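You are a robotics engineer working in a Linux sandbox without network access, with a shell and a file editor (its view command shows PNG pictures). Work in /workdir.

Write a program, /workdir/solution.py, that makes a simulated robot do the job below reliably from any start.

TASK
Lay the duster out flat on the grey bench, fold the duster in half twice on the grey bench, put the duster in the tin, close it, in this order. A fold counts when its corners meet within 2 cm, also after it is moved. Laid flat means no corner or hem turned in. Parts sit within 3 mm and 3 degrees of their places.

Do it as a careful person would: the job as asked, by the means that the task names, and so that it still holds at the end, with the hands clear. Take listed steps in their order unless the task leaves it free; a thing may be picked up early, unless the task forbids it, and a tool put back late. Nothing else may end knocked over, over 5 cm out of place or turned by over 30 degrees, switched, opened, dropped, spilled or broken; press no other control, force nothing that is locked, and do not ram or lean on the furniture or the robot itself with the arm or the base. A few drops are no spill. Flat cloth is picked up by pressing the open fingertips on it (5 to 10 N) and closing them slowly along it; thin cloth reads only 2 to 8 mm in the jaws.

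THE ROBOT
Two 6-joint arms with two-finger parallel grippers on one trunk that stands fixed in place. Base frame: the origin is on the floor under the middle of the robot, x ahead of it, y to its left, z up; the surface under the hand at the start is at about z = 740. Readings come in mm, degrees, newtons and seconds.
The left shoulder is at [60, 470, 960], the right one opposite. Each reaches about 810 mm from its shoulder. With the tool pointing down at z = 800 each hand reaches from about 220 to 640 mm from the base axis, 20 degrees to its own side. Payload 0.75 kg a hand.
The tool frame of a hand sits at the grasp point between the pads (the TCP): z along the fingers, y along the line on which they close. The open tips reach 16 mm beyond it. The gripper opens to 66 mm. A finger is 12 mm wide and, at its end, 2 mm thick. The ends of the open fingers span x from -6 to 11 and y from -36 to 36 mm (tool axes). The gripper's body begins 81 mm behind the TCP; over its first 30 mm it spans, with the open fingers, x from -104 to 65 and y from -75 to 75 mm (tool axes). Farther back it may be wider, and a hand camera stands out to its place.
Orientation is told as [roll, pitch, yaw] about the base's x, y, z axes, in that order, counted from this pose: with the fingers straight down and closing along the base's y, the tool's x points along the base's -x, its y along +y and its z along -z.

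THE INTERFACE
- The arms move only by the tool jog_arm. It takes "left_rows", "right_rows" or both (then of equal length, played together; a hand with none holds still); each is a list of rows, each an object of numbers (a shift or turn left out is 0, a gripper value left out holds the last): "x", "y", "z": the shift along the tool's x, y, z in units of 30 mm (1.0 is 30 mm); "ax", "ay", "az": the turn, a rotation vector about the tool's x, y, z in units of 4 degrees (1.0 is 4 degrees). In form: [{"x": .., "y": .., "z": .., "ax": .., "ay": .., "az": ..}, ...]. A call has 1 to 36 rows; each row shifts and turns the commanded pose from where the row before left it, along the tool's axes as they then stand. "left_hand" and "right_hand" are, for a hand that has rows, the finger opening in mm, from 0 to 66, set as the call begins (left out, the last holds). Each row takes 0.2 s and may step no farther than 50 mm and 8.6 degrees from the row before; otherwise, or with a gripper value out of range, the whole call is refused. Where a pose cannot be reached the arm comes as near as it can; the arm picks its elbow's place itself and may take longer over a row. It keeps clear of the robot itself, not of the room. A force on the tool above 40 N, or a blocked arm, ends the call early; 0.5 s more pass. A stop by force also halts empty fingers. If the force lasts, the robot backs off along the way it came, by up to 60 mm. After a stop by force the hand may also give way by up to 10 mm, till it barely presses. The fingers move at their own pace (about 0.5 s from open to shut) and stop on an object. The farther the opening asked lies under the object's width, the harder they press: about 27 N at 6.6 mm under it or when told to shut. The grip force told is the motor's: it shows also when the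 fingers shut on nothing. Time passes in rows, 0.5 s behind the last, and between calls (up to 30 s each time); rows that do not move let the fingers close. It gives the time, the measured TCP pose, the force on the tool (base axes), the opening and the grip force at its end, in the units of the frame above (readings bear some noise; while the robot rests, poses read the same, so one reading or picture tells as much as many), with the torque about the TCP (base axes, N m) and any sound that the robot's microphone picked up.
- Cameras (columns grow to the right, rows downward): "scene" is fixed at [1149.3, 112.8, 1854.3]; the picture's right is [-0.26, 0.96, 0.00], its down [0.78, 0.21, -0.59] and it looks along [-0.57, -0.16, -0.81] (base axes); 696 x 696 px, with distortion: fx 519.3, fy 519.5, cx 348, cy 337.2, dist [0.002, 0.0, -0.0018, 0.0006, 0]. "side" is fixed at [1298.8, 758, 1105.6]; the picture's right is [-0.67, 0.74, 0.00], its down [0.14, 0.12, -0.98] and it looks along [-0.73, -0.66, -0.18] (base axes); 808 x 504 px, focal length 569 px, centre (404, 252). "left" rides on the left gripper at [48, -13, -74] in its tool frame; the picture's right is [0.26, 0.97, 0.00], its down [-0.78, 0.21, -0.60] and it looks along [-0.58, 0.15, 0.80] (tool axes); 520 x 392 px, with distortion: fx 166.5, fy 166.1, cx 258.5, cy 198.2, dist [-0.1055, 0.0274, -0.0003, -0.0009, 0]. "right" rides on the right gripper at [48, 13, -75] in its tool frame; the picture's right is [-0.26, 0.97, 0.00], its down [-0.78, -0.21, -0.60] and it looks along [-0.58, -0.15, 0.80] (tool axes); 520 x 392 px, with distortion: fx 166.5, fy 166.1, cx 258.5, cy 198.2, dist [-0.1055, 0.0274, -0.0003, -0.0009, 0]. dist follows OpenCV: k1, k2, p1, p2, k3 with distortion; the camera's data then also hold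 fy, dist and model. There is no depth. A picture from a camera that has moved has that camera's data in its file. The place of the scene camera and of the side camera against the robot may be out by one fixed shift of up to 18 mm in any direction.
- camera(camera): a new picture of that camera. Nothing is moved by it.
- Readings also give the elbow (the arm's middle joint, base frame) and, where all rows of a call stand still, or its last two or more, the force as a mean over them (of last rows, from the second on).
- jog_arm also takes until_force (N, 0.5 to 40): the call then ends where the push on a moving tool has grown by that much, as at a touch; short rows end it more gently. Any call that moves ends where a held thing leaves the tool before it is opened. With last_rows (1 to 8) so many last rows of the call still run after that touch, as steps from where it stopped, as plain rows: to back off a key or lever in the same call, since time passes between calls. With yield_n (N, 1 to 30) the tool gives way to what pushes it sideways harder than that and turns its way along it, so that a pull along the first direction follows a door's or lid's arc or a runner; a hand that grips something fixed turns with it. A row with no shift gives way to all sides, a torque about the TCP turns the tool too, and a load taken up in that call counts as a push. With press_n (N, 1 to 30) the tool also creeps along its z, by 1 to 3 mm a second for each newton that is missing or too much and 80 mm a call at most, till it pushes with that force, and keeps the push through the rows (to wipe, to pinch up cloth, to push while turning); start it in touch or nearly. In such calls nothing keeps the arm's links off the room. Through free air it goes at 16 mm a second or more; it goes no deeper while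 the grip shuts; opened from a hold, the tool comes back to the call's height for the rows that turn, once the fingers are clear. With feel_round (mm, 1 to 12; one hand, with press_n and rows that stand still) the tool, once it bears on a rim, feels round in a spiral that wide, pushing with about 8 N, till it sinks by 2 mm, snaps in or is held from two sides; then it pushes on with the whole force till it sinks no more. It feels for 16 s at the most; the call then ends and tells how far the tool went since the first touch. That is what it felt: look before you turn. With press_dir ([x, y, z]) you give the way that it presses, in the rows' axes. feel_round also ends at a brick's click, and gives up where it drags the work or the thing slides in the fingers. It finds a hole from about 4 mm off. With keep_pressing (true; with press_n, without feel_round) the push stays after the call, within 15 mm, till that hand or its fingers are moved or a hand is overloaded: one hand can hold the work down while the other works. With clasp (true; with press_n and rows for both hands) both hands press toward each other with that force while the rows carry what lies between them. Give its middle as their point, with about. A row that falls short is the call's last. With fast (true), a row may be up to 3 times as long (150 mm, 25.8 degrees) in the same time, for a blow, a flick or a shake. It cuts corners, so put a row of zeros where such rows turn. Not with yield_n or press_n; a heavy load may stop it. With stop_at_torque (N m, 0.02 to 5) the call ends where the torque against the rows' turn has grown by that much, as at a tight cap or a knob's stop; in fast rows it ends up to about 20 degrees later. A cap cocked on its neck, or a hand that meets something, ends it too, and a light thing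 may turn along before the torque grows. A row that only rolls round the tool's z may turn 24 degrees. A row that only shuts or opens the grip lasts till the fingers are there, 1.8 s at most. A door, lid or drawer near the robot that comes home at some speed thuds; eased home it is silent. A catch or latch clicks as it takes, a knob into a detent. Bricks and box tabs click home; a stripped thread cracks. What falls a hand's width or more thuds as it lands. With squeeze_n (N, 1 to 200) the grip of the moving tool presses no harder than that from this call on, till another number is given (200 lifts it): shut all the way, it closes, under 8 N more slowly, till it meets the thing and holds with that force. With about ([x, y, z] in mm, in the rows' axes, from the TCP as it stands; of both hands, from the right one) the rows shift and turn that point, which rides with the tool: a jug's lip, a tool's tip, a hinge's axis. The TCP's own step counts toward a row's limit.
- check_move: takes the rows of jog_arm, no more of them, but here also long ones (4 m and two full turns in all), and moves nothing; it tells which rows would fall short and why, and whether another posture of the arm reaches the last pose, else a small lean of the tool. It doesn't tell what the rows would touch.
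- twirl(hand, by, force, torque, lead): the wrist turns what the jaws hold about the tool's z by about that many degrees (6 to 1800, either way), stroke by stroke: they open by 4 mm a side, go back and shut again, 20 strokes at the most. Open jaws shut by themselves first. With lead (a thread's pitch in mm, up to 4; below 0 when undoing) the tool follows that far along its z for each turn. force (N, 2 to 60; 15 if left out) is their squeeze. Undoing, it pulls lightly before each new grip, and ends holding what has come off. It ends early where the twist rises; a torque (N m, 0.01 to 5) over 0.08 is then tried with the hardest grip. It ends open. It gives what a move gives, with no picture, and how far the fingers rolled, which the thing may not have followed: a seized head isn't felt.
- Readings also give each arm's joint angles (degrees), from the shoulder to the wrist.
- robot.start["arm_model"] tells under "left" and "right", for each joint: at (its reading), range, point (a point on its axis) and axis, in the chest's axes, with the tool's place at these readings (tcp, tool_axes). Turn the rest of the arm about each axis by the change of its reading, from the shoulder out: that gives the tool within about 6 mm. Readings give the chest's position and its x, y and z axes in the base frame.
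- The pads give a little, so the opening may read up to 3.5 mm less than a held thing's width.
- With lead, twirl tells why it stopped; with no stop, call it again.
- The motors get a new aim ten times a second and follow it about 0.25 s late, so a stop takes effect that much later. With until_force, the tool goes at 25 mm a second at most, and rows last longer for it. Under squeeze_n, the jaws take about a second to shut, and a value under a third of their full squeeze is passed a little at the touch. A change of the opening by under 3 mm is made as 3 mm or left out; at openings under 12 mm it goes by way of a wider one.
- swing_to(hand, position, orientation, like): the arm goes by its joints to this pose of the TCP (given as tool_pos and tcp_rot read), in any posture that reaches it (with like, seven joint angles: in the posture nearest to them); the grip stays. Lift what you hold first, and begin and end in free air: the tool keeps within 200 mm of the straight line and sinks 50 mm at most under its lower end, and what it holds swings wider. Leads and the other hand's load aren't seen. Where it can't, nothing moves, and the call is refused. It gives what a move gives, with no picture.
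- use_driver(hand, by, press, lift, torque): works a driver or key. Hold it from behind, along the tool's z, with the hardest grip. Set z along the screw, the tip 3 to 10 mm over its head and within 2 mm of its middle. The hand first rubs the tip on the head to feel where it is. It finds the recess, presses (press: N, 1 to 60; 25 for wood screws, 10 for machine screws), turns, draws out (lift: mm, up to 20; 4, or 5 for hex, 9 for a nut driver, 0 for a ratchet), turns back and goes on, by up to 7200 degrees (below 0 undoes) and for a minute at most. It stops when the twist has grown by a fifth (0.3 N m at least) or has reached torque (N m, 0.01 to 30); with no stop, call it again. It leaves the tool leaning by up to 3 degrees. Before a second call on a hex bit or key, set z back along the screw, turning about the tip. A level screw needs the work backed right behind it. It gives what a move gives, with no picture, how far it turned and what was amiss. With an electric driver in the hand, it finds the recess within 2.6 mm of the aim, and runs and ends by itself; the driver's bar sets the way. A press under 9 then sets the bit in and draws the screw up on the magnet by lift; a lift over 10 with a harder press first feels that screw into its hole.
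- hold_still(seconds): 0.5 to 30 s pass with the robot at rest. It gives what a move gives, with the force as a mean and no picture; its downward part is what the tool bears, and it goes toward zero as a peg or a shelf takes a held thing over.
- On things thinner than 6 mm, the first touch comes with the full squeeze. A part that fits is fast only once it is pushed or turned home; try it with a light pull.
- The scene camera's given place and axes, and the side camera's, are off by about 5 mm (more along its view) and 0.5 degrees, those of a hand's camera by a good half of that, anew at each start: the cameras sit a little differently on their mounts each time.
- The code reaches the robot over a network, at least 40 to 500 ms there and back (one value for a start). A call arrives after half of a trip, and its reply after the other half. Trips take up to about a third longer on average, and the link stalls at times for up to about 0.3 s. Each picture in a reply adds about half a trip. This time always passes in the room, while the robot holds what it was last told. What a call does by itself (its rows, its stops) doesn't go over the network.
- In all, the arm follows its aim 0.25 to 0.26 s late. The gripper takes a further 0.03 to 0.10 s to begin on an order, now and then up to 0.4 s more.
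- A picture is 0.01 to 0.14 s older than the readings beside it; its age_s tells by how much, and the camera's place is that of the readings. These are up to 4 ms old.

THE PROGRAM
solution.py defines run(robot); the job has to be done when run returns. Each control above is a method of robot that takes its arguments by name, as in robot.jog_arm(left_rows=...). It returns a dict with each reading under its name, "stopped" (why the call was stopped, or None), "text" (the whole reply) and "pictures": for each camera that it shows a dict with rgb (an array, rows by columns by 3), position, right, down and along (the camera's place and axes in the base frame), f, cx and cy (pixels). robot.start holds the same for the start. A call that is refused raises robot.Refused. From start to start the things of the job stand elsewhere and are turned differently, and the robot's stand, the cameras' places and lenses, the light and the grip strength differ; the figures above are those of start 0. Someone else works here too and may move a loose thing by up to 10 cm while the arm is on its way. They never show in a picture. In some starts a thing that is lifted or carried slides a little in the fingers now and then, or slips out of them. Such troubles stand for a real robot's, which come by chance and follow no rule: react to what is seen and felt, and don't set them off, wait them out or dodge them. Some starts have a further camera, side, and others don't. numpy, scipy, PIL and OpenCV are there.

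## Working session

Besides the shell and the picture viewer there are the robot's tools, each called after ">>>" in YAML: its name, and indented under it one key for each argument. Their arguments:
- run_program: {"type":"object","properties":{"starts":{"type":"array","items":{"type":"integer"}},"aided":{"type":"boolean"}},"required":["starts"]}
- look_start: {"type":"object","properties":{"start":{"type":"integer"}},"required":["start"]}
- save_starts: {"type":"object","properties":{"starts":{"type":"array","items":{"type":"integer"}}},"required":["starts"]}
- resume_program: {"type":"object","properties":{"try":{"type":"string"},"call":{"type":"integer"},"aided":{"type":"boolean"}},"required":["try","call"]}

Start 0 reads:
time: 0.0
left_tool_pos: [280.7, 71.6, 1074.5]
left_tcp_rot: [1.1, 0.6, -0.2]
left_wrist_force: [-0.4, -0.2, 0.9]
left_moment: [0.01, -0.02, 0.02]
left_finger_gap: 66.0
left_grip_force: 0.1
left_joint angles: [61.0, 21.5, 0.0, 57.5, 0.0, 102.2, 60.7]
left_elbow: [140.0, 325.0, 1217.0]
right_tool_pos: [366.7, -199.9, 1017.4]
right_tcp_rot: [-0.7, 0.9, 0.3]
right_wrist_force: [-0.6, -0.4, -0.2]
right_moment: [0.0, 0.01, 0.01]
right_finger_gap: 66.0
right_grip_force: 0.1
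right_joint angles: [41.3, 10.6, 0.0, 84.6, 0.1, 86.0, 41.0]
right_elbow: [145.0, -394.9, 1244.0]
chest position: [-0.2, 0.0, 960.2]
chest axes: [[1.0, 0.0004, 0.0], [-0.0004, 1.0, 0.0], [0.0, 0.0, 1.0]]
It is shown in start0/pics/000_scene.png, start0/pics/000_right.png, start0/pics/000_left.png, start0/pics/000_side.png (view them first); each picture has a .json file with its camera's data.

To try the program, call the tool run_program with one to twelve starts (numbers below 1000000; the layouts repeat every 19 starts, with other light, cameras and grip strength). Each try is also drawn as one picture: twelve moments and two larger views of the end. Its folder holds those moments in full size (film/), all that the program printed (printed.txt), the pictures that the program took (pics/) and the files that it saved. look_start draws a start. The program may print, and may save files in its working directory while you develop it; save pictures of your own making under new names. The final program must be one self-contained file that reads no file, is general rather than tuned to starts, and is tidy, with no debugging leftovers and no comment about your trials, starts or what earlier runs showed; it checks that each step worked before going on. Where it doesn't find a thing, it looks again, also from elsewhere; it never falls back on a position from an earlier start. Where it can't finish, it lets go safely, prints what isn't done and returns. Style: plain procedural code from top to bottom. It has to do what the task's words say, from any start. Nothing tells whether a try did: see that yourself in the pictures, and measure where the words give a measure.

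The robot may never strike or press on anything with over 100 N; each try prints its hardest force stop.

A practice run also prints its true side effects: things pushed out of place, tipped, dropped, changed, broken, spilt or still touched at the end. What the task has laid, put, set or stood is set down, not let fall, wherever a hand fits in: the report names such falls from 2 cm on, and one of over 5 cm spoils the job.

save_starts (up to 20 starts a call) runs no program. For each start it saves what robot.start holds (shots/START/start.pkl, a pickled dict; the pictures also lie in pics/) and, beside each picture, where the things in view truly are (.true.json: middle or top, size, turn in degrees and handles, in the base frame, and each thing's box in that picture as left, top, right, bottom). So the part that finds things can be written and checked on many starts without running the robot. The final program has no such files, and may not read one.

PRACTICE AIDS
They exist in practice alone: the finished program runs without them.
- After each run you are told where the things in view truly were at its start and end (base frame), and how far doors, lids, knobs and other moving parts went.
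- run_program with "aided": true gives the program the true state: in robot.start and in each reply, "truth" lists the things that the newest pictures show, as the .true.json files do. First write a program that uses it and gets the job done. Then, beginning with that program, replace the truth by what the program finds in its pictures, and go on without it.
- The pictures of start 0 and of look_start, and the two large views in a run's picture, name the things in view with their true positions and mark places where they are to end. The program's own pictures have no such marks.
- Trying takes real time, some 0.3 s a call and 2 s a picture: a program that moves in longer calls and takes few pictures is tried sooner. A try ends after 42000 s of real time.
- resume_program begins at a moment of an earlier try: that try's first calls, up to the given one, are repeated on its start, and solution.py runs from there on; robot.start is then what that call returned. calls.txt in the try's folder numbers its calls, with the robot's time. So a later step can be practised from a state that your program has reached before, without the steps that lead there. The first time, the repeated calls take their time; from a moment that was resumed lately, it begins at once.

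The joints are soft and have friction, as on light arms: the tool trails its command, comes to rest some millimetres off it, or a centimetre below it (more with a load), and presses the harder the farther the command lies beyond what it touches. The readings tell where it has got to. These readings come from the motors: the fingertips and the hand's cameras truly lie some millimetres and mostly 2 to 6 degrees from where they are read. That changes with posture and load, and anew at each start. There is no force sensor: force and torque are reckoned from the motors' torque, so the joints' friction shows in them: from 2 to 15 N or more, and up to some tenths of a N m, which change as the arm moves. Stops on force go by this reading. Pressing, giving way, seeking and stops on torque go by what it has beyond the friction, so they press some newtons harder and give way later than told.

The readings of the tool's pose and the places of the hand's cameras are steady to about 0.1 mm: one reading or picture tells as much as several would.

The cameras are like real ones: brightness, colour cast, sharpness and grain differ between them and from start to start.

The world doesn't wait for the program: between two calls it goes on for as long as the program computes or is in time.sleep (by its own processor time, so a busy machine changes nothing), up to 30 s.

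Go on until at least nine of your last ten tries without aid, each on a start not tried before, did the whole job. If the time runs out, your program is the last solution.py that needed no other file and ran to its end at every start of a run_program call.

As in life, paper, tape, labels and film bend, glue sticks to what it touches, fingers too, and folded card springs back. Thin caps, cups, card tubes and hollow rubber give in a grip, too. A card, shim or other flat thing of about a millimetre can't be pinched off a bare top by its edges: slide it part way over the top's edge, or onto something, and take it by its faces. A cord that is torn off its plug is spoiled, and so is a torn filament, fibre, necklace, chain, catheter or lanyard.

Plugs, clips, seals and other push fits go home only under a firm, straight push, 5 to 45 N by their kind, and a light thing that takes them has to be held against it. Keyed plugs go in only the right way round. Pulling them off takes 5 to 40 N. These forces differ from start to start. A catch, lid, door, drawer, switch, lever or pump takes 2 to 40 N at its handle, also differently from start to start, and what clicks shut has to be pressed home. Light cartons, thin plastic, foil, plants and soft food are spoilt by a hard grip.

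```bash
cd /workdir; ls -laR . | head -50; cat start0/pics/*.json; nproc; free -g; python3 -V
```

```text
.:
total 16
drwxr-xr-x  4 agent agent 4096 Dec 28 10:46 .
drwxr-xr-x 22 root  root  4096 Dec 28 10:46 ..
drwxr-xr-x  2 agent agent 4096 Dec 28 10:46 pics
drwxr-xr-x  3 agent agent 4096 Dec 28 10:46 start0

./pics:
total 8
drwxr-xr-x 2 agent agent 4096 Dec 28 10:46 .
drwxr-xr-x 4 agent agent 4096 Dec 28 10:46 ..

./start0:
total 12
drwxr-xr-x 3 agent agent 4096 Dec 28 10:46 .
drwxr-xr-x 4 agent agent 4096 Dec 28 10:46 ..
drwxr-xr-x 2 agent agent 4096 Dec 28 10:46 pics

./start0/pics:
total 1720
drwxr-xr-x 2 agent agent   4096 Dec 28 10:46 .
drwxr-xr-x 3 agent agent   4096 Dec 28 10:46 ..
-rw-r--r-- 1 agent agent    274 Jan  1  1970 000_left.json
-rw-r--r-- 1 agent agent 293707 Jan  1  1970 000_left.png
-rw-r--r-- 1 agent agent    275 Jan  1  1970 000_right.json
-rw-r--r-- 1 agent agent 272017 Jan  1  1970 000_right.png
-rw-r--r-- 1 agent agent    270 Jan  1  1970 000_scene.json
-rw-r--r-- 1 agent agent 612175 Jan  1  1970 000_scene.png
-rw-r--r-- 1 agent agent    195 Jan  1  1970 000_side.json
-rw-r--r-- 1 agent agent 550543 Jan  1  1970 000_side.png
{"position": [234.0, 58.0, 1149.5], "right": [-0.2525, 0.9674, 0.0227], "down": [0.783, 0.1905, 0.5921], "along": [0.5685, 0.1672, -0.8055], "f": 166.5, "cx": 258.5, "cy": 198.2, "fy": 166.1, "dist": [-0.1055, 0.0274, -0.0003, -0.0009, 0], "model": "radial", "age_s": 0.021}{"position": [317.2, -187.1, 1092.6], "right": [0.2503, 0.968, -0.0141], "down": [0.786, -0.1947, 0.5866], "along": [0.5651, -0.158, -0.8097], "f": 166.5, "cx": 258.5, "cy": 198.2, "fy": 166.1, "dist": [-0.1055, 0.0274, -0.0003, -0.0009, 0], "model": "radial", "age_s": 0.05}{"position": [1149.3, 112.8, 1854.3], "right": [-0.2648, 0.9643, 0.0], "down":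 [0.7772, 0.2134, -0.5919], "along": [-0.5708, -0.1567, -0.806], "f": 519.3, "cx": 348.0, "cy": 337.2, "fy": 519.5, "dist": [0.002, 0.0, -0.0018, 0.0006, 0], "model": "radial", "age_s": 0.035}{"position": [1298.8, 758.0, 1105.6], "right": [-0.668, 0.7442, 0.0], "down": [0.135, 0.1212, -0.9834], "along": [-0.7318, -0.6569, -0.1814], "f": 568.6, "cx": 404.0, "cy": 252.0, "age_s": 0.039}2
               total        used        free      shared  buff/cache   available
Mem:               3           0           3           0           0           3
Swap:              0           0           0
Python 3.13.15
```

View /workdir/start0/pics/000_scene.png

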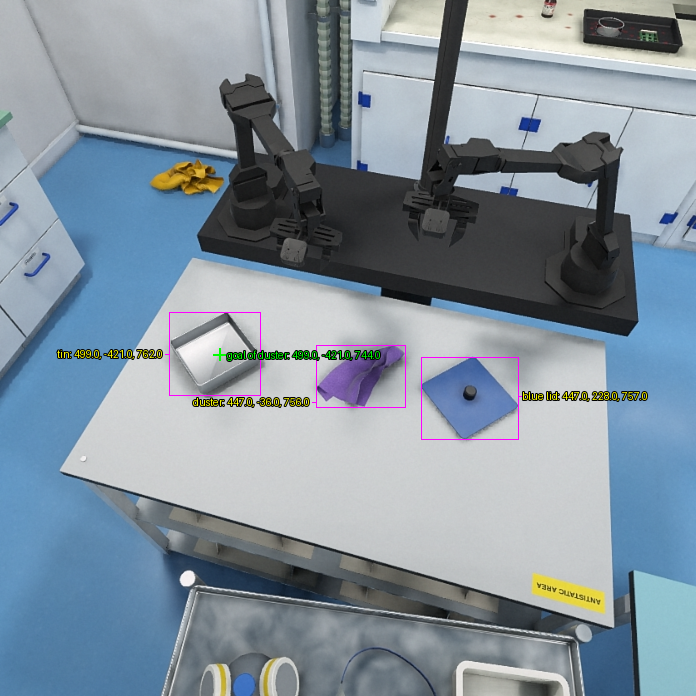

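View /workdir/start0/pics/000_right.png

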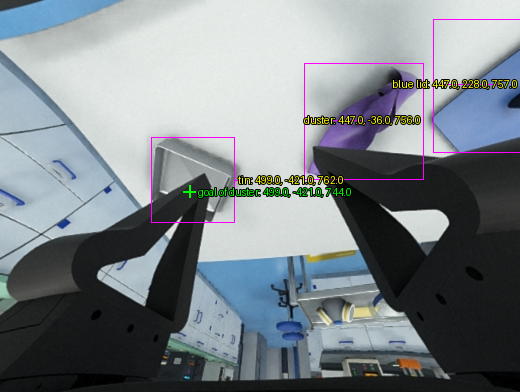

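View /workdir/start0/pics/000_left.png

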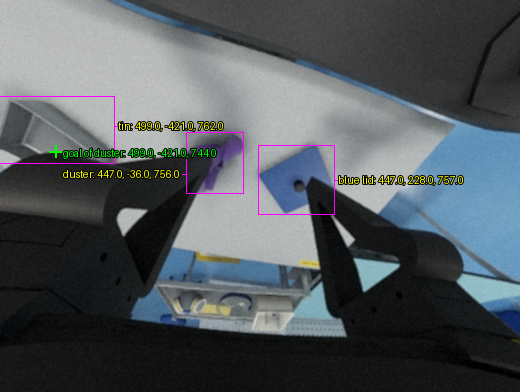

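View /workdir/start0/pics/000_side.png

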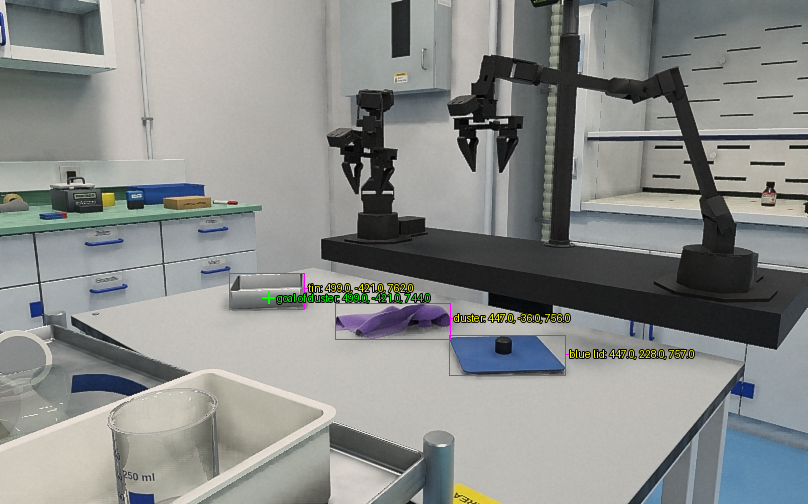

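>>> save_starts:
  starts: [0,1,2,3,4,5,6,7,8,9,10,11,12,13,14,15,16,17,18]

```text
shots/0: start.pkl, pics/000_scene.true.json, pics/000_right.true.json, pics/000_left.true.json, pics/000_side.true.json
shots/1: start.pkl, pics/000_scene.true.json, pics/000_right.true.json, pics/000_left.true.json, pics/000_side.true.json
shots/2: start.pkl, pics/000_scene.true.json, pics/000_right.true.json, pics/000_left.true.json, pics/000_side.true.json
shots/3: start.pkl, pics/000_scene.true.json, pics/000_right.true.json, pics/000_left.true.json, pics/000_side.true.json
shots/4: start.pkl, pics/000_scene.true.json, pics/000_right.true.json, pics/000_left.true.json, pics/000_side.true.json
shots/5: start.pkl, pics/000_scene.true.json, pics/000_right.true.json, pics/000_left.true.json, pics/000_side.true.json
shots/6: start.pkl, pics/000_scene.true.json, pics/000_right.true.json, pics/000_left.true.json, pics/000_side.true.json
shots/7: start.pkl, pics/000_scene.true.json, pics/000_right.true.json, pics/000_left.true.json, pics/000_side.true.json
shots/8: start.pkl, pics/000_scene.true.json, pics/000_right.true.json, pics/000_left.true.json, pics/000_side.true.json
shots/9: start.pkl, pics/000_scene.true.json, pics/000_right.true.json, pics/000_left.true.json, pics/000_side.true.json
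shots/10: start.pkl, pics/000_scene.true.json, pics/000_right.true.json, pics/000_left.true.json, pics/000_side.true.json
shots/11: start.pkl, pics/000_scene.true.json, pics/000_right.true.json, pics/000_left.true.json, pics/000_side.true.json
shots/12: start.pkl, pics/000_scene.true.json, pics/000_right.true.json, pics/000_left.true.json, pics/000_side.true.json
shots/13: start.pkl, pics/000_scene.true.json, pics/000_right.true.json, pics/000_left.true.json, pics/000_side.true.json
shots/14: start.pkl, pics/000_scene.true.json, pics/000_right.true.json, pics/000_left.true.json, pics/000_side.true.json
shots/15: start.pkl, pics/000_scene.true.json, pics/000_right.true.json, pics/000_left.true.json, pics/000_side.true.json
shots/16: start.pkl, pics/000_scene.true.json, pics/000_right.true.json, pics/000_left.true.json, pics/000_side.true.json
shots/17: start.pkl, pics/000_scene.true.json, pics/000_right.true.json, pics/000_left.true.json, pics/000_side.true.json
shots/18: start.pkl, pics/000_scene.true.json, pics/000_right.true.json, pics/000_left.true.json, pics/000_side.true.json
```

```bash
cd /workdir; cat shots/0/pics/000_scene.true.json; echo; python3 -c "
import pickle,json
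s=pickle.load(open('shots/0/start.pkl','rb'))
for k,v in s.items():
    if k!='pictures': print(k,v)
for k,v in s['pictures'].items(): print(k,{a:b for a,b in v.items() if a!='rgb'})
for i in range(19):
    print(i, open(f'shots/{i}/pics/000_scene.true.json').read())
"; pip list 2>/dev/null
```

```text
{"time_s": 0.0, "things": [{"name": "duster", "centre": [447.0, -36.0, 756.0], "corners": [[350.0, 13.0, 746.0], [529.0, -138.0, 741.0], [541.0, -14.0, 741.0], [374.0, 51.0, 759.0]], "top_z": 788.0, "own_corners": [[350.0, 13.0, 746.0], [440.0, -22.0, 741.0], [552.0, -108.0, 741.0], [541.0, -14.0, 741.0]], "lies_open": 0.34, "box": [316, 345, 405, 407]}, {"name": "grey bench", "top": [530.0, -40.0, 740.0], "size": [1180.0, 680.0], "yaw": -90.0}, {"name": "box", "top": [499.0, -421.0, 744.0], "size": [164.0, 164.0], "yaw": 51.0}, {"name": "tin", "centre": [499.0, -421.0, 762.0], "size": [170.0, 170.0, 45.0], "yaw": 51.0, "tilt": 0, "foot_top_z": [740.0, 785.0], "box": [169, 312, 260, 395]}, {"name": "blue lid", "centre": [447.0, 228.0, 757.0], "size": [174.0, 174.0, 34.0], "yaw": -44.0, "tilt": 0, "foot_top_z": [740.0, 774.0], "box": [421, 357, 518, 439]}]}
stopped None
text time: 0.0
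left_tool_pos: [280.7, 71.6, 1074.5]
left_tcp_rot: [1.1, 0.6, -0.2]
left_wrist_force: [-0.4, -0.2, 0.9]
left_moment: [0.01, -0.02, 0.02]
left_finger_gap: 66.0
left_grip_force: 0.1
left_joint angles: [61.0, 21.5, 0.0, 57.5, 0.0, 102.2, 60.7]
left_elbow: [140.0, 325.0, 1217.0]
right_tool_pos: [366.7, -199.9, 1017.4]
right_tcp_rot: [-0.7, 0.9, 0.3]
right_wrist_force: [-0.6, -0.4, -0.2]
right_moment: [0.0, 0.01, 0.01]
right_finger_gap: 66.0
right_grip_force: 0.1
right_joint angles: [41.3, 10.6, 0.0, 84.6, 0.1, 86.0, 41.0]
right_elbow: [145.0, -394.9, 1244.0]
chest position: [-0.2, 0.0, 960.2]
chest axes: [[1.0, 0.0004, 0.0], [-0.0004, 1.0, 0.0], [0.0, 0.0, 1.0]]
time 0.0
left_tool_pos [280.7, 71.6, 1074.5]
left_tcp_rot [1.1, 0.6, -0.2]
left_wrist_force [-0.4, -0.2, 0.9]
left_moment [0.01, -0.02, 0.02]
left_finger_gap 66.0
left_grip_force 0.1
left_joint angles [61.0, 21.5, 0.0, 57.5, 0.0, 102.2, 60.7]
left_elbow [140.0, 325.0, 1217.0]
right_tool_pos [366.7, -199.9, 1017.4]
right_tcp_rot [-0.7, 0.9, 0.3]
right_wrist_force [-0.6, -0.4, -0.2]
right_moment [0.0, 0.01, 0.01]
right_finger_gap 66.0
right_grip_force 0.1
right_joint angles [41.3, 10.6, 0.0, 84.6, 0.1, 86.0, 41.0]
right_elbow [145.0, -394.9, 1244.0]
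chest position [-0.2, 0.0, 960.2]
chest axes [[1.0, 0.0004, 0.0], [-0.0004, 1.0, 0.0], [0.0, 0.0, 1.0]]
arm_model {'left': {'at': [61.02, 21.53, 0.0, 57.52, 0.03, 102.24, 60.73], 'range': [[-175.0, 175.0], [-104.0, 70.0], [0.0, 0.0], [2.0, 178.0], [-175.0, 175.0], [-105.0, 126.0], [-175.0, 175.0]], 'point': [[60.0, 470.0, -48.1], [60.0, 470.0, 0.0], [60.0, 470.0, 0.0], [140.2, 325.2, 257.2], [235.3, 153.5, 295.2], [282.9, 67.6, 314.2], [281.7, 69.6, 209.5]], 'axis': [[0.0, 0.0, -1.0], [0.8748, 0.4845, 0.0], [0.0, 0.0, 0.0], [0.8748, 0.4845, 0.0], [-0.4757, 0.8588, -0.19], [0.8748, 0.4845, -0.0004], [0.0113, -0.0195, 0.9997]], 'slides': [False, False, False, False, False, False, False], 'tcp': [280.7, 71.5, 114.5], 'tool_axes': [[-0.9999, 0.0042, 0.0106], [0.0044, 0.9998, 0.0195], [-0.0105, 0.0195, -0.9998]]}, 'right': {'at': [41.32, 10.57, 0.0, 84.55, 0.1, 85.99, 41.0], 'range': [[-175.0, 175.0], [-104.0, 70.0], [0.0, 0.0], [2.0, 178.0], [-175.0, 175.0], [-105.0, 126.0], [-175.0, 175.0]], 'point': [[60.0, -470.0, -48.0], [60.0, -470.0, 0.0], [60.0, -470.0, 0.0], [145.3, -395.0, 284.0], [294.9, -263.5, 266.1], [369.7, -197.7, 257.2], [368.1, -199.0, 152.5]], 'axis': [[0.0, 0.0, 1.0], [-0.6602, 0.7511, 0.0], [0.0, 0.0, 0.0], [-0.6602, 0.7511, 0.0], [0.7481, 0.6576, -0.0894], [-0.6601, 0.7512, 0.0018], [-0.0158, -0.0116, -0.9998]], 'slides': [False, False, False, False, False, False, False], 'tcp': [366.6, -200.1, 57.5], 'tool_axes': [[-0.9999, -0.0044, 0.0151], [-0.0046, 0.9999, -0.0115], [-0.0151, -0.0116, -0.9998]]}}
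scene {'position': array([1149.3,  112.8, 1854.3]), 'right': array([-0.2648,  0.9643,  0.    ]), 'down': array([ 0.7772,  0.2134, -0.5919]), 'along': array([-0.5708, -0.1567, -0.806 ]), 'f': 519.3, 'cx': 348.0, 'cy': 337.2, 'fy': 519.5, 'dist': array([ 0.002 ,  0.    , -0.0018,  0.0006,  0.    ]), 'model': 'radial', 'age_s': 0.035}
right {'position': array([ 317.2, -187.1, 1092.6]), 'right': array([ 0.2503,  0.968 , -0.0141]), 'down': array([ 0.786 , -0.1947,  0.5866]), 'along': array([ 0.5651, -0.158 , -0.8097]), 'f': 166.5, 'cx': 258.5, 'cy': 198.2, 'fy': 166.1, 'dist': array([-0.1055,  0.0274, -0.0003, -0.0009,  0.    ]), 'model': 'radial', 'age_s': 0.05}
left {'position': array([ 234. ,   58. , 1149.5]), 'right': array([-0.2525,  0.9674,  0.0227]), 'down': array([0.783 , 0.1905, 0.5921]), 'along': array([ 0.5685,  0.1672, -0.8055]), 'f': 166.5, 'cx': 258.5, 'cy': 198.2, 'fy': 166.1, 'dist': array([-0.1055,  0.0274, -0.0003, -0.0009,  0.    ]), 'model': 'radial', 'age_s': 0.021}
side {'position': array([1298.8,  758. , 1105.6]), 'right': array([-0.668 ,  0.7442,  0.    ]), 'down': array([ 0.135 ,  0.1212, -0.9834]), 'along': array([-0.7318, -0.6569, -0.1814]), 'f': 568.6, 'cx': 404.0, 'cy': 252.0, 'age_s': 0.039}
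0 {"time_s": 0.0, "things": [{"name": "duster", "centre": [447.0, -36.0, 756.0], "corners": [[350.0, 13.0, 746.0], [529.0, -138.0, 741.0], [541.0, -14.0, 741.0], [374.0, 51.0, 759.0]], "top_z": 788.0, "own_corners": [[350.0, 13.0, 746.0], [440.0, -22.0, 741.0], [552.0, -108.0, 741.0], [541.0, -14.0, 741.0]], "lies_open": 0.34, "box": [316, 345, 405, 407]}, {"name": "grey bench", "top": [530.0, -40.0, 740.0], "size": [1180.0, 680.0], "yaw": -90.0}, {"name": "box", "top": [499.0, -421.0, 744.0], "size": [164.0, 164.0], "yaw": 51.0}, {"name": "tin", "centre": [499.0, -421.0, 762.0], "size": [170.0, 170.0, 45.0], "yaw": 51.0, "tilt": 0, "foot_top_z": [740.0, 785.0], "box": [169, 312, 260, 395]}, {"name": "blue lid", "centre": [447.0, 228.0, 757.0], "size": [174.0, 174.0, 34.0], "yaw": -44.0, "tilt": 0, "foot_top_z": [740.0, 774.0], "box": [421, 357, 518, 439]}]}
1 {"time_s": 0.0, "things": [{"name": "duster", "centre": [345.0, 72.0, 756.0], "corners": [[340.0, -65.0, 748.0], [376.0, -70.0, 741.0], [364.0, 211.0, 741.0], [330.0, 192.0, 743.0]], "top_z": 796.0, "own_corners": [[364.0, 211.0, 741.0], [345.0, 92.0, 741.0], [376.0, -70.0, 741.0], [310.0, 93.0, 775.0]], "lies_open": 0.33, "box": [281, 199, 396, 273]}, {"name": "grey bench", "top": [480.0, 60.0, 740.0], "size": [1180.0, 680.0], "yaw": -90.0}, {"name": "box", "top": [355.0, -218.0, 744.0], "size": [164.0, 164.0], "yaw": -82.0}, {"name": "tin", "centre": [355.0, -218.0, 762.0], "size": [170.0, 170.0, 45.0], "yaw": -82.0, "tilt": 0, "foot_top_z": [740.0, 785.0], "box": [148, 242, 281, 352]}, {"name": "blue lid", "centre": [442.0, 387.0, 757.0], "size": [174.0, 174.0, 34.0], "yaw": -81.0, "tilt": 0, "foot_top_z": [740.0, 774.0], "box": [428, 157, 539, 231]}]}
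2 {"time_s": 0.0, "things": [{"name": "duster", "centre": [359.0, -28.0, 753.0], "corners": [[283.0, 68.0, 751.0], [410.0, -153.0, 741.0], [462.0, -15.0, 742.0], [325.0, 112.0, 746.0]], "top_z": 783.0, "own_corners": [[325.0, 112.0, 746.0], [345.0, 1.0, 741.0], [438.0, -127.0, 741.0], [462.0, -15.0, 742.0]], "lies_open": 0.43, "box": [311, 342, 414, 386]}, {"name": "grey bench", "top": [480.0, 10.0, 740.0], "size": [1180.0, 680.0], "yaw": -90.0}, {"name": "box", "top": [409.0, -307.0, 744.0], "size": [164.0, 164.0], "yaw": 125.0}, {"name": "tin", "centre": [409.0, -307.0, 762.0], "size": [170.0, 170.0, 45.0], "yaw": 125.0, "tilt": 0, "foot_top_z": [740.0, 785.0], "box": [218, 327, 295, 384]}, {"name": "blue lid", "centre": [428.0, 247.0, 757.0], "size": [174.0, 174.0, 34.0], "yaw": -46.0, "tilt": 0, "foot_top_z": [740.0, 774.0], "box": [416, 363, 514, 421]}]}
3 {"time_s": 0.0, "things": [{"name": "duster", "centre": [409.0, 22.0, 753.0], "corners": [[333.0, 118.0, 751.0], [460.0, -103.0, 741.0], [512.0, 35.0, 742.0], [375.0, 162.0, 746.0]], "top_z": 783.0, "own_corners": [[375.0, 162.0, 746.0], [395.0, 51.0, 741.0], [488.0, -77.0, 741.0], [512.0, 35.0, 742.0]], "lies_open": 0.43, "box": [286, 268, 385, 327]}, {"name": "grey bench", "top": [530.0, 60.0, 740.0], "size": [1180.0, 680.0], "yaw": -90.0}, {"name": "box", "top": [430.0, -221.0, 744.0], "size": [164.0, 164.0], "yaw": 4.0}, {"name": "tin", "centre": [430.0, -221.0, 762.0], "size": [170.0, 170.0, 45.0], "yaw": 4.0, "tilt": 0, "foot_top_z": [740.0, 785.0], "box": [190, 277, 276, 352]}, {"name": "blue lid", "centre": [444.0, 279.0, 757.0], "size": [174.0, 174.0, 34.0], "yaw": 154.0, "tilt": 0, "foot_top_z": [740.0, 774.0], "box": [398, 263, 476, 319]}]}
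4 {"time_s": 0.0, "things": [{"name": "duster", "centre": [338.0, -73.0, 756.0], "corners": [[251.0, 5.0, 763.0], [373.0, -201.0, 743.0], [434.0, -89.0, 741.0], [290.0, 28.0, 759.0]], "top_z": 791.0, "own_corners": [[251.0, 5.0, 763.0], [324.0, -58.0, 741.0], [410.0, -187.0, 741.0], [436.0, -70.0, 741.0]], "lies_open": 0.35, "box": [235, 209, 316, 290]}, {"name": "grey bench", "top": [530.0, -40.0, 740.0], "size": [1180.0, 680.0], "yaw": -90.0}, {"name": "box", "top": [465.0, -358.0, 744.0], "size": [164.0, 164.0], "yaw": -152.0}, {"name": "tin", "centre": [465.0, -358.0, 762.0], "size": [170.0, 170.0, 45.0], "yaw": -152.0, "tilt": 0, "foot_top_z": [740.0, 785.0], "box": [101, 280, 240, 388]}, {"name": "blue lid", "centre": [468.0, 207.0, 757.0], "size": [174.0, 174.0, 34.0], "yaw": 161.0, "tilt": 0, "foot_top_z": [740.0, 774.0], "box": [383, 210, 486, 270]}]}
5 {"time_s": 0.0, "things": [{"name": "duster", "centre": [448.0, 43.0, 756.0], "corners": [[419.0, 160.0, 749.0], [458.0, -94.0, 748.0], [494.0, -96.0, 741.0], [451.0, 182.0, 741.0]], "top_z": 792.0, "own_corners": [[451.0, 182.0, 741.0], [457.0, 78.0, 741.0], [494.0, -96.0, 741.0], [403.0, 54.0, 765.0]], "lies_open": 0.31, "box": [315, 347, 420, 387]}, {"name": "grey bench", "top": [580.0, 60.0, 740.0], "size": [1180.0, 680.0], "yaw": -90.0}, {"name": "box", "top": [511.0, -316.0, 744.0], "size": [164.0, 164.0], "yaw": 20.0}, {"name": "tin", "centre": [511.0, -316.0, 762.0], "size": [170.0, 170.0, 45.0], "yaw": 20.0, "tilt": 0, "foot_top_z": [740.0, 785.0], "box": [199, 323, 276, 371]}, {"name": "blue lid", "centre": [586.0, 414.0, 757.0], "size": [174.0, 174.0, 34.0], "yaw": 135.0, "tilt": 0, "foot_top_z": [740.0, 774.0], "box": [452, 413, 566, 485]}]}
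6 {"time_s": 0.0, "things": [{"name": "duster", "centre": [318.0, -52.0, 757.0], "corners": [[219.0, 23.0, 763.0], [383.0, -169.0, 745.0], [417.0, -150.0, 741.0], [246.0, 43.0, 746.0]], "top_z": 798.0, "own_corners": [[219.0, 23.0, 763.0], [317.0, -34.0, 741.0], [417.0, -150.0, 741.0], [406.0, -26.0, 741.0]], "lies_open": 0.33, "box": [310, 327, 427, 366]}, {"name": "grey bench", "top": [530.0, -40.0, 740.0], "size": [1180.0, 680.0], "yaw": -90.0}, {"name": "box", "top": [470.0, -388.0, 744.0], "size": [164.0, 164.0], "yaw": -26.0}, {"name": "tin", "centre": [470.0, -388.0, 762.0], "size": [170.0, 170.0, 45.0], "yaw": -26.0, "tilt": 0, "foot_top_z": [740.0, 785.0], "box": [210, 266, 286, 316]}, {"name": "blue lid", "centre": [432.0, 176.0, 757.0], "size": [174.0, 174.0, 34.0], "yaw": -83.0, "tilt": 0, "foot_top_z": [740.0, 774.0], "box": [316, 385, 442, 472]}]}
7 {"time_s": 0.0, "things": [{"name": "duster", "centre": [361.0, -36.0, 752.0], "corners": [[281.0, 64.0, 742.0], [398.0, -167.0, 747.0], [464.0, -67.0, 741.0], [300.0, 99.0, 741.0]], "top_z": 790.0, "own_corners": [[300.0, 99.0, 741.0], [356.0, -4.0, 741.0], [433.0, -153.0, 741.0], [464.0, -67.0, 741.0]], "lies_open": 0.42, "box": [257, 234, 322, 329]}, {"name": "grey bench", "top": [480.0, 10.0, 740.0], "size": [1180.0, 680.0], "yaw": -90.0}, {"name": "box", "top": [400.0, -286.0, 744.0], "size": [164.0, 164.0], "yaw": 97.0}, {"name": "tin", "centre": [400.0, -286.0, 762.0], "size": [170.0, 170.0, 45.0], "yaw": 97.0, "tilt": 0, "foot_top_z": [740.0, 785.0], "box": [153, 299, 268, 405]}, {"name": "blue lid", "centre": [297.0, 244.0, 757.0], "size": [174.0, 174.0, 34.0], "yaw": 171.0, "tilt": 0, "foot_top_z": [740.0, 774.0], "box": [316, 167, 410, 237]}]}
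8 {"time_s": 0.0, "things": [{"name": "duster", "centre": [382.0, -6.0, 754.0], "corners": [[328.0, -24.0, 772.0], [421.0, -131.0, 759.0], [494.0, -4.0, 741.0], [325.0, 107.0, 743.0]], "top_z": 785.0, "own_corners": [[311.0, 94.0, 778.0], [377.0, 20.0, 741.0], [446.0, -96.0, 743.0], [494.0, -4.0, 741.0]], "lies_open": 0.41, "box": [278, 261, 370, 337]}, {"name": "grey bench", "top": [530.0, 10.0, 740.0], "size": [1180.0, 680.0], "yaw": -90.0}, {"name": "box", "top": [366.0, -282.0, 744.0], "size": [164.0, 164.0], "yaw": 105.0}, {"name": "tin", "centre": [366.0, -282.0, 762.0], "size": [170.0, 170.0, 45.0], "yaw": 105.0, "tilt": 0, "foot_top_z": [740.0, 785.0], "box": [165, 265, 258, 350]}, {"name": "blue lid", "centre": [415.0, 270.0, 757.0], "size": [174.0, 174.0, 34.0], "yaw": 126.0, "tilt": 0, "foot_top_z": [740.0, 774.0], "box": [395, 255, 493, 332]}]}
9 {"time_s": 0.0, "things": [{"name": "duster", "centre": [421.0, -62.0, 752.0], "corners": [[322.0, 0.0, 743.0], [499.0, -172.0, 753.0], [516.0, -40.0, 741.0], [354.0, 28.0, 759.0]], "top_z": 782.0, "own_corners": [[322.0, 0.0, 743.0], [413.0, -58.0, 740.0], [526.0, -152.0, 741.0], [513.0, -22.0, 741.0]], "lies_open": 0.36, "box": [307, 232, 370, 321]}, {"name": "grey bench", "top": [530.0, -40.0, 740.0], "size": [1180.0, 680.0], "yaw": -90.0}, {"name": "box", "top": [374.0, -369.0, 744.0], "size": [164.0, 164.0], "yaw": -90.0}, {"name": "tin", "centre": [374.0, -369.0, 762.0], "size": [170.0, 170.0, 45.0], "yaw": -90.0, "tilt": 0, "foot_top_z": [740.0, 785.0], "box": [146, 283, 262, 384]}, {"name": "blue lid", "centre": [424.0, 225.0, 757.0], "size": [174.0, 174.0, 34.0], "yaw": 33.0, "tilt": 0, "foot_top_z": [740.0, 774.0], "box": [372, 187, 451, 243]}]}
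10 {"time_s": 0.0, "things": [{"name": "duster", "centre": [424.0, -12.0, 754.0], "corners": [[371.0, -43.0, 760.0], [488.0, -115.0, 741.0], [535.0, 8.0, 743.0], [363.0, 83.0, 759.0]], "top_z": 782.0, "own_corners": [[335.0, 52.0, 742.0], [423.0, 8.0, 741.0], [515.0, -77.0, 742.0], [535.0, 8.0, 743.0]], "lies_open": 0.38, "box": [274, 335, 380, 380]}, {"name": "grey bench", "top": [530.0, -40.0, 740.0], "size": [1180.0, 680.0], "yaw": -90.0}, {"name": "box", "top": [398.0, -328.0, 744.0], "size": [164.0, 164.0], "yaw": -101.0}, {"name": "tin", "centre": [398.0, -328.0, 762.0], "size": [170.0, 170.0, 45.0], "yaw": -101.0, "tilt": 0, "foot_top_z": [740.0, 785.0], "box": [241, 255, 322, 311]}, {"name": "blue lid", "centre": [511.0, 324.0, 757.0], "size": [174.0, 174.0, 34.0], "yaw": 135.0, "tilt": 0, "foot_top_z": [740.0, 774.0], "box": [297, 435, 431, 538]}]}
11 {"time_s": 0.0, "things": [{"name": "duster", "centre": [369.0, 59.0, 755.0], "corners": [[266.0, 112.0, 746.0], [445.0, -54.0, 742.0], [475.0, 45.0, 755.0], [296.0, 145.0, 759.0]], "top_z": 789.0, "own_corners": [[266.0, 112.0, 746.0], [358.0, 67.0, 741.0], [473.0, -27.0, 741.0], [452.0, 119.0, 741.0]], "lies_open": 0.38, "box": [339, 313, 418, 365]}, {"name": "grey bench", "top": [530.0, 60.0, 740.0], "size": [1180.0, 680.0], "yaw": -90.0}, {"name": "box", "top": [408.0, -233.0, 744.0], "size": [164.0, 164.0], "yaw": -91.0}, {"name": "tin", "centre": [408.0, -233.0, 762.0], "size": [170.0, 170.0, 45.0], "yaw": -91.0, "tilt": 0, "foot_top_z": [740.0, 785.0], "box": [226, 313, 306, 369]}, {"name": "blue lid", "centre": [515.0, 325.0, 757.0], "size": [174.0, 174.0, 34.0], "yaw": 143.0, "tilt": 0, "foot_top_z": [740.0, 774.0], "box": [451, 348, 552, 415]}]}
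12 {"time_s": 0.0, "things": [{"name": "duster", "centre": [359.0, -128.0, 753.0], "corners": [[283.0, -32.0, 751.0], [410.0, -253.0, 741.0], [462.0, -115.0, 742.0], [325.0, 12.0, 746.0]], "top_z": 783.0, "own_corners": [[325.0, 12.0, 746.0], [345.0, -99.0, 741.0], [438.0, -227.0, 741.0], [462.0, -115.0, 742.0]], "lies_open": 0.43, "box": [246, 232, 342, 320]}, {"name": "grey bench", "top": [480.0, -90.0, 740.0], "size": [1180.0, 680.0], "yaw": -90.0}, {"name": "box", "top": [406.0, -460.0, 744.0], "size": [164.0, 164.0], "yaw": -22.0}, {"name": "tin", "centre": [406.0, -460.0, 762.0], "size": [170.0, 170.0, 45.0], "yaw": -22.0, "tilt": 0, "foot_top_z": [740.0, 785.0], "box": [90, 301, 192, 394]}, {"name": "blue lid", "centre": [486.0, 170.0, 757.0], "size": [174.0, 174.0, 34.0], "yaw": 112.0, "tilt": 0, "foot_top_z": [740.0, 774.0], "box": [388, 223, 498, 308]}]}
13 {"time_s": 0.0, "things": [{"name": "duster", "centre": [273.0, -1.0, 755.0], "corners": [[196.0, 92.0, 754.0], [299.0, -136.0, 741.0], [377.0, 8.0, 741.0], [239.0, 108.0, 758.0]], "top_z": 789.0, "own_corners": [[196.0, 92.0, 754.0], [280.0, 30.0, 741.0], [334.0, -120.0, 741.0], [377.0, 8.0, 741.0]], "lies_open": 0.39, "box": [255, 217, 349, 286]}, {"name": "grey bench", "top": [480.0, 10.0, 740.0], "size": [1180.0, 680.0], "yaw": -90.0}, {"name": "box", "top": [281.0, -322.0, 744.0], "size": [164.0, 164.0], "yaw": -177.0}, {"name": "tin", "centre": [281.0, -322.0, 762.0], "size": [170.0, 170.0, 45.0], "yaw": -177.0, "tilt": 0, "foot_top_z": [740.0, 785.0], "box": [119, 243, 218, 331]}, {"name": "blue lid", "centre": [282.0, 264.0, 757.0], "size": [174.0, 174.0, 34.0], "yaw": -85.0, "tilt": 0, "foot_top_z": [740.0, 774.0], "box": [370, 195, 466, 261]}]}
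14 {"time_s": 0.0, "things": [{"name": "duster", "centre": [443.0, -80.0, 755.0], "corners": [[370.0, 3.0, 751.0], [467.0, -199.0, 741.0], [536.0, -161.0, 741.0], [400.0, 25.0, 748.0]], "top_z": 794.0, "own_corners": [[370.0, 3.0, 751.0], [437.0, -61.0, 741.0], [536.0, -161.0, 741.0], [539.0, -86.0, 741.0]], "lies_open": 0.32, "box": [270, 255, 355, 331]}, {"name": "grey bench", "top": [530.0, -40.0, 740.0], "size": [1180.0, 680.0], "yaw": -90.0}, {"name": "box", "top": [475.0, -399.0, 744.0], "size": [164.0, 164.0], "yaw": -165.0}, {"name": "tin", "centre": [475.0, -399.0, 762.0], "size": [170.0, 170.0, 45.0], "yaw": -165.0, "tilt": 0, "foot_top_z": [740.0, 785.0], "box": [109, 288, 231, 388]}, {"name": "blue lid", "centre": [503.0, 197.0, 757.0], "size": [174.0, 174.0, 34.0], "yaw": -12.0, "tilt": 0, "foot_top_z": [740.0, 774.0], "box": [399, 245, 496, 306]}]}
15 {"time_s": 0.0, "things": [{"name": "duster", "centre": [343.0, -30.0, 754.0], "corners": [[269.0, 42.0, 745.0], [410.0, -130.0, 748.0], [441.0, -40.0, 743.0], [306.0, 108.0, 741.0]], "top_z": 781.0, "own_corners": [[306.0, 108.0, 741.0], [319.0, -13.0, 741.0], [423.0, -111.0, 741.0], [438.0, -21.0, 741.0]], "lies_open": 0.38, "box": [274, 255, 362, 326]}, {"name": "grey bench", "top": [480.0, 10.0, 740.0], "size": [1180.0, 680.0], "yaw": -90.0}, {"name": "box", "top": [433.0, -280.0, 744.0], "size": [164.0, 164.0], "yaw": 96.0}, {"name": "tin", "centre": [433.0, -280.0, 762.0], "size": [170.0, 170.0, 45.0], "yaw": 96.0, "tilt": 0, "foot_top_z": [740.0, 785.0], "box": [156, 296, 257, 392]}, {"name": "blue lid", "centre": [342.0, 263.0, 757.0], "size": [174.0, 174.0, 34.0], "yaw": -39.0, "tilt": 0, "foot_top_z": [740.0, 774.0], "box": [384, 226, 473, 296]}]}
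16 {"time_s": 0.0, "things": [{"name": "duster", "centre": [359.0, -78.0, 753.0], "corners": [[283.0, 18.0, 751.0], [410.0, -203.0, 741.0], [462.0, -65.0, 741.0], [325.0, 62.0, 746.0]], "top_z": 783.0, "own_corners": [[325.0, 62.0, 746.0], [345.0, -49.0, 741.0], [438.0, -177.0, 741.0], [462.0, -65.0, 741.0]], "lies_open": 0.43, "box": [284, 336, 385, 377]}, {"name": "grey bench", "top": [480.0, -40.0, 740.0], "size": [1180.0, 680.0], "yaw": -90.0}, {"name": "box", "top": [391.0, -371.0, 744.0], "size": [164.0, 164.0], "yaw": 133.0}, {"name": "tin", "centre": [391.0, -371.0, 762.0], "size": [170.0, 170.0, 45.0], "yaw": 133.0, "tilt": 0, "foot_top_z": [740.0, 785.0], "box": [216, 290, 291, 336]}, {"name": "blue lid", "centre": [297.0, 186.0, 757.0], "size": [174.0, 174.0, 34.0], "yaw": -141.0, "tilt": 0, "foot_top_z": [740.0, 774.0], "box": [391, 369, 476, 424]}]}
17 {"time_s": 0.0, "things": [{"name": "duster", "centre": [425.0, 25.0, 755.0], "corners": [[331.0, 84.0, 743.0], [485.0, -97.0, 744.0], [519.0, -79.0, 741.0], [360.0, 116.0, 759.0]], "top_z": 794.0, "own_corners": [[331.0, 84.0, 743.0], [420.0, 42.0, 741.0], [519.0, -79.0, 741.0], [515.0, 62.0, 741.0]], "lies_open": 0.35, "box": [299, 324, 400, 364]}, {"name": "grey bench", "top": [580.0, 60.0, 740.0], "size": [1180.0, 680.0], "yaw": -90.0}, {"name": "box", "top": [430.0, -285.0, 744.0], "size": [164.0, 164.0], "yaw": 156.0}, {"name": "tin", "centre": [430.0, -285.0, 762.0], "size": [170.0, 170.0, 45.0], "yaw": 156.0, "tilt": 0, "foot_top_z": [740.0, 785.0], "box": [244, 261, 316, 313]}, {"name": "blue lid", "centre": [524.0, 327.0, 757.0], "size": [174.0, 174.0, 34.0], "yaw": -71.0, "tilt": 0, "foot_top_z": [740.0, 774.0], "box": [362, 387, 472, 469]}]}
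18 {"time_s": 0.0, "things": [{"name": "duster", "centre": [407.0, -94.0, 757.0], "corners": [[308.0, -36.0, 749.0], [461.0, -206.0, 745.0], [509.0, -174.0, 741.0], [333.0, -8.0, 745.0]], "top_z": 800.0, "own_corners": [[308.0, -36.0, 749.0], [399.0, -70.0, 740.0], [509.0, -174.0, 741.0], [492.0, -56.0, 741.0]], "lies_open": 0.33, "box": [282, 247, 342, 338]}, {"name": "grey bench", "top": [480.0, -90.0, 740.0], "size": [1180.0, 680.0], "yaw": -90.0}, {"name": "box", "top": [519.0, -394.0, 744.0], "size": [164.0, 164.0], "yaw": 66.0}, {"name": "tin", "centre": [519.0, -394.0, 762.0], "size": [170.0, 170.0, 45.0], "yaw": 66.0, "tilt": 0, "foot_top_z": [740.0, 785.0], "box": [178, 349, 289, 454]}, {"name": "blue lid", "centre": [382.0, 136.0, 757.0], "size": [174.0, 174.0, 34.0], "yaw": 98.0, "tilt": 0, "foot_top_z": [740.0, 774.0], "box": [315, 193, 414, 266]}]}
```

```bash
cd /workdir; python3 -c "
import pickle,json,numpy as np,cv2
from PIL import Image
ims=[];crops=[]
for i in range(19):
    s=pickle.load(open(f'shots/{i}/start.pkl','rb'))
    p=s['pictures']
    print(i,list(p.keys()),p['scene']['position'],p['scene']['f'],p['scene']['rgb'].shape,p['left']['f'],p['left']['rgb'].shape,s['left_tool_pos'],s['right_tool_pos'],s['chest position'],s['arm_model']['left']['point'][1])
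    ims.append(cv2.resize(p['scene']['rgb'],(400,400),interpolation=cv2.INTER_AREA))
    t=json.load(open(f'shots/{i}/pics/000_scene.true.json'))['things'][0]['box']
    cx,cy=(t[0]+t[2])//2,(t[1]+t[3])//2
    crops.append(cv2.resize(p['scene']['rgb'][cy-70:cy+70,cx-70:cx+70],(400,400),interpolation=cv2.INTER_CUBIC))
for name,L in (('m_scene',ims),('m_crop',crops)):
    L=L+[L[0]*0]
    Image.fromarray(np.vstack([np.hstack(L[r*5:r*5+5]) for r in range(4)])).save(f'pics/{name}.png')
"; python3 -c "import scipy,cv2,numpy;print(scipy.__version__,cv2.__version__,numpy.__version__)"; python3 -c "import mujoco" ; python3 -c "import matplotlib"; python3 -c "import numba"; which gcc g++ cc
```

```text
0 ['scene', 'right', 'left', 'side'] [1149.3  112.8 1854.3] 519.3 (696, 696, 3) 166.5 (392, 520, 3) [280.7, 71.6, 1074.5] [366.7, -199.9, 1017.4] [-0.2, 0.0, 960.2] [60.0, 470.0, 0.0]
1 ['scene', 'right', 'left', 'side'] [1123.6 -525.9 1641.5] 653.3 (696, 696, 3) 166.5 (392, 520, 3) [403.3, 260.6, 1033.8] [342.2, -81.4, 1006.9] [0.1, -0.0, 960.0] [60.0, 470.0, 0.0]
2 ['scene', 'right', 'left', 'side'] [1435.5  161.1 1473.6] 484.9 (696, 696, 3) 166.5 (392, 520, 3) [276.3, 86.1, 1078.5] [316.5, -158.1, 1033.5] [-0.1, 0.1, 960.1] [60.0, 470.0, 0.0]
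3 ['scene', 'right', 'left', 'side'] [1365.3 -158.8 1634.5] 544.4 (696, 696, 3) 166.5 (392, 520, 3) [318.7, 154.9, 1061.7] [334.2, -113.1, 997.0] [0.0, 0.2, 959.9] [60.0, 470.0, 0.0]
4 ['scene', 'right', 'left', 'side'] [1321.3 -512.6 1562.2] 651.4 (696, 696, 3) 166.5 (392, 520, 3) [329.8, 127.6, 999.0] [353.3, -222.1, 1023.4] [-0.2, -0.0, 960.0] [60.0, 470.0, 0.0]
5 ['scene', 'right', 'left', 'side'] [1464.   441.7 1488.1] 505.7 (696, 696, 3) 166.5 (392, 520, 3) [327.7, 133.2, 1037.7] [269.1, -105.2, 1068.5] [0.1, 0.1, 960.1] [60.0, 470.0, 0.0]
6 ['scene', 'right', 'left', 'side'] [ 873.5  881.5 1504.7] 604.9 (696, 696, 3) 166.5 (392, 520, 3) [339.8, 97.7, 1021.7] [308.6, -173.6, 1084.1] [0.0, 0.1, 960.2] [60.0, 470.0, 0.0]
7 ['scene', 'right', 'left', 'side'] [1016.  -472.1 1797.3] 573.3 (696, 696, 3) 166.5 (392, 520, 3) [270.7, 102.9, 1057.5] [328.6, -126.3, 992.1] [0.0, -0.1, 960.1] [60.0, 470.0, 0.0]
8 ['scene', 'right', 'left', 'side'] [1211.  -116.3 1810.7] 561.5 (696, 696, 3) 166.5 (392, 520, 3) [323.1, 143.3, 1043.1] [272.5, -95.4, 1071.8] [-0.1, 0.0, 960.1] [60.0, 470.0, 0.0]
9 ['scene', 'right', 'left', 'side'] [1081.6 -667.4 1688. ] 568.2 (696, 696, 3) 166.5 (392, 520, 3) [345.2, 74.6, 1037.2] [400.6, -282.3, 1056.5] [-0.1, 0.1, 960.0] [60.0, 470.0, 0.0]
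10 ['scene', 'right', 'left', 'side'] [ 843.3  911.5 1475.4] 616.2 (696, 696, 3) 166.5 (392, 520, 3) [326.9, 134.1, 1013.4] [321.2, -147.9, 1034.5] [0.2, 0.2, 960.0] [60.0, 470.0, 0.0]
11 ['scene', 'right', 'left', 'side'] [1477.6   18.6 1519.7] 529.1 (696, 696, 3) 166.5 (392, 520, 3) [379.1, 247.3, 1002.5] [284.6, -44.9, 1081.7] [-0.0, -0.1, 959.8] [60.0, 470.0, 0.0]
12 ['scene', 'right', 'left', 'side'] [1154.5 -425.  1758.5] 626.6 (696, 696, 3) 166.5 (392, 520, 3) [349.5, 38.9, 952.8] [324.0, -264.5, 1075.6] [-0.1, 0.0, 960.0] [60.0, 470.0, 0.0]
13 ['scene', 'right', 'left', 'side'] [1221.6 -252.  1725.1] 596.6 (696, 696, 3) 166.5 (392, 520, 3) [261.2, 126.7, 1069.3] [328.7, -129.9, 1035.1] [-0.0, -0.1, 960.1] [60.0, 470.0, 0.0]
14 ['scene', 'right', 'left', 'side'] [1352.3 -400.8 1592.2] 598.7 (696, 696, 3) 166.5 (392, 520, 3) [332.8, 119.9, 1001.8] [315.5, -160.6, 1081.8] [0.0, 0.1, 960.0] [60.0, 470.0, 0.0]
15 ['scene', 'right', 'left', 'side'] [1191.9 -200.2 1767.8] 585.6 (696, 696, 3) 166.5 (392, 520, 3) [368.3, 197.1, 1021.8] [312.2, -165.8, 1046.2] [-0.2, 0.0, 960.0] [60.0, 470.0, 0.0]
16 ['scene', 'right', 'left', 'side'] [1063.2  758.7 1471.8] 536.5 (696, 696, 3) 166.5 (392, 520, 3) [337.9, 102.2, 1028.4] [355.7, -267.5, 1054.8] [0.1, 0.0, 960.1] [60.0, 470.0, 0.0]
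17 ['scene', 'right', 'left', 'side'] [1142.5  822.9 1542.1] 541.0 (696, 696, 3) 166.5 (392, 520, 3) [392.1, 228.6, 991.4] [388.5, -150.9, 954.4] [-0.0, 0.0, 960.0] [60.0, 470.0, 0.0]
18 ['scene', 'right', 'left', 'side'] [1195.9 -802.8 2008.8] 742.2 (696, 696, 3) 166.5 (392, 520, 3) [287.8, 25.5, 1045.7] [372.3, -302.2, 1076.9] [0.1, -0.0, 959.8] [60.0, 470.0, 0.0]
1.16.1 4.12.0 2.3.5Traceback (most recent call last):
  File "<string>", line 1, in <module>
    import matplotlib
ModuleNotFoundError: No module named 'matplotlib'
Traceback (most recent call last):
  File "<string>", line 1, in <module>
    import numba
ModuleNotFoundError: No module named 'numba'
which: no gcc in (/usr/local/sbin:/usr/local/bin:/usr/sbin:/usr/bin:/sbin:/bin)
which: no g++ in (/usr/local/sbin:/usr/local/bin:/usr/sbin:/usr/bin:/sbin:/bin)
which: no cc in (/usr/local/sbin:/usr/local/bin:/usr/sbin:/usr/bin:/sbin:/bin)
```

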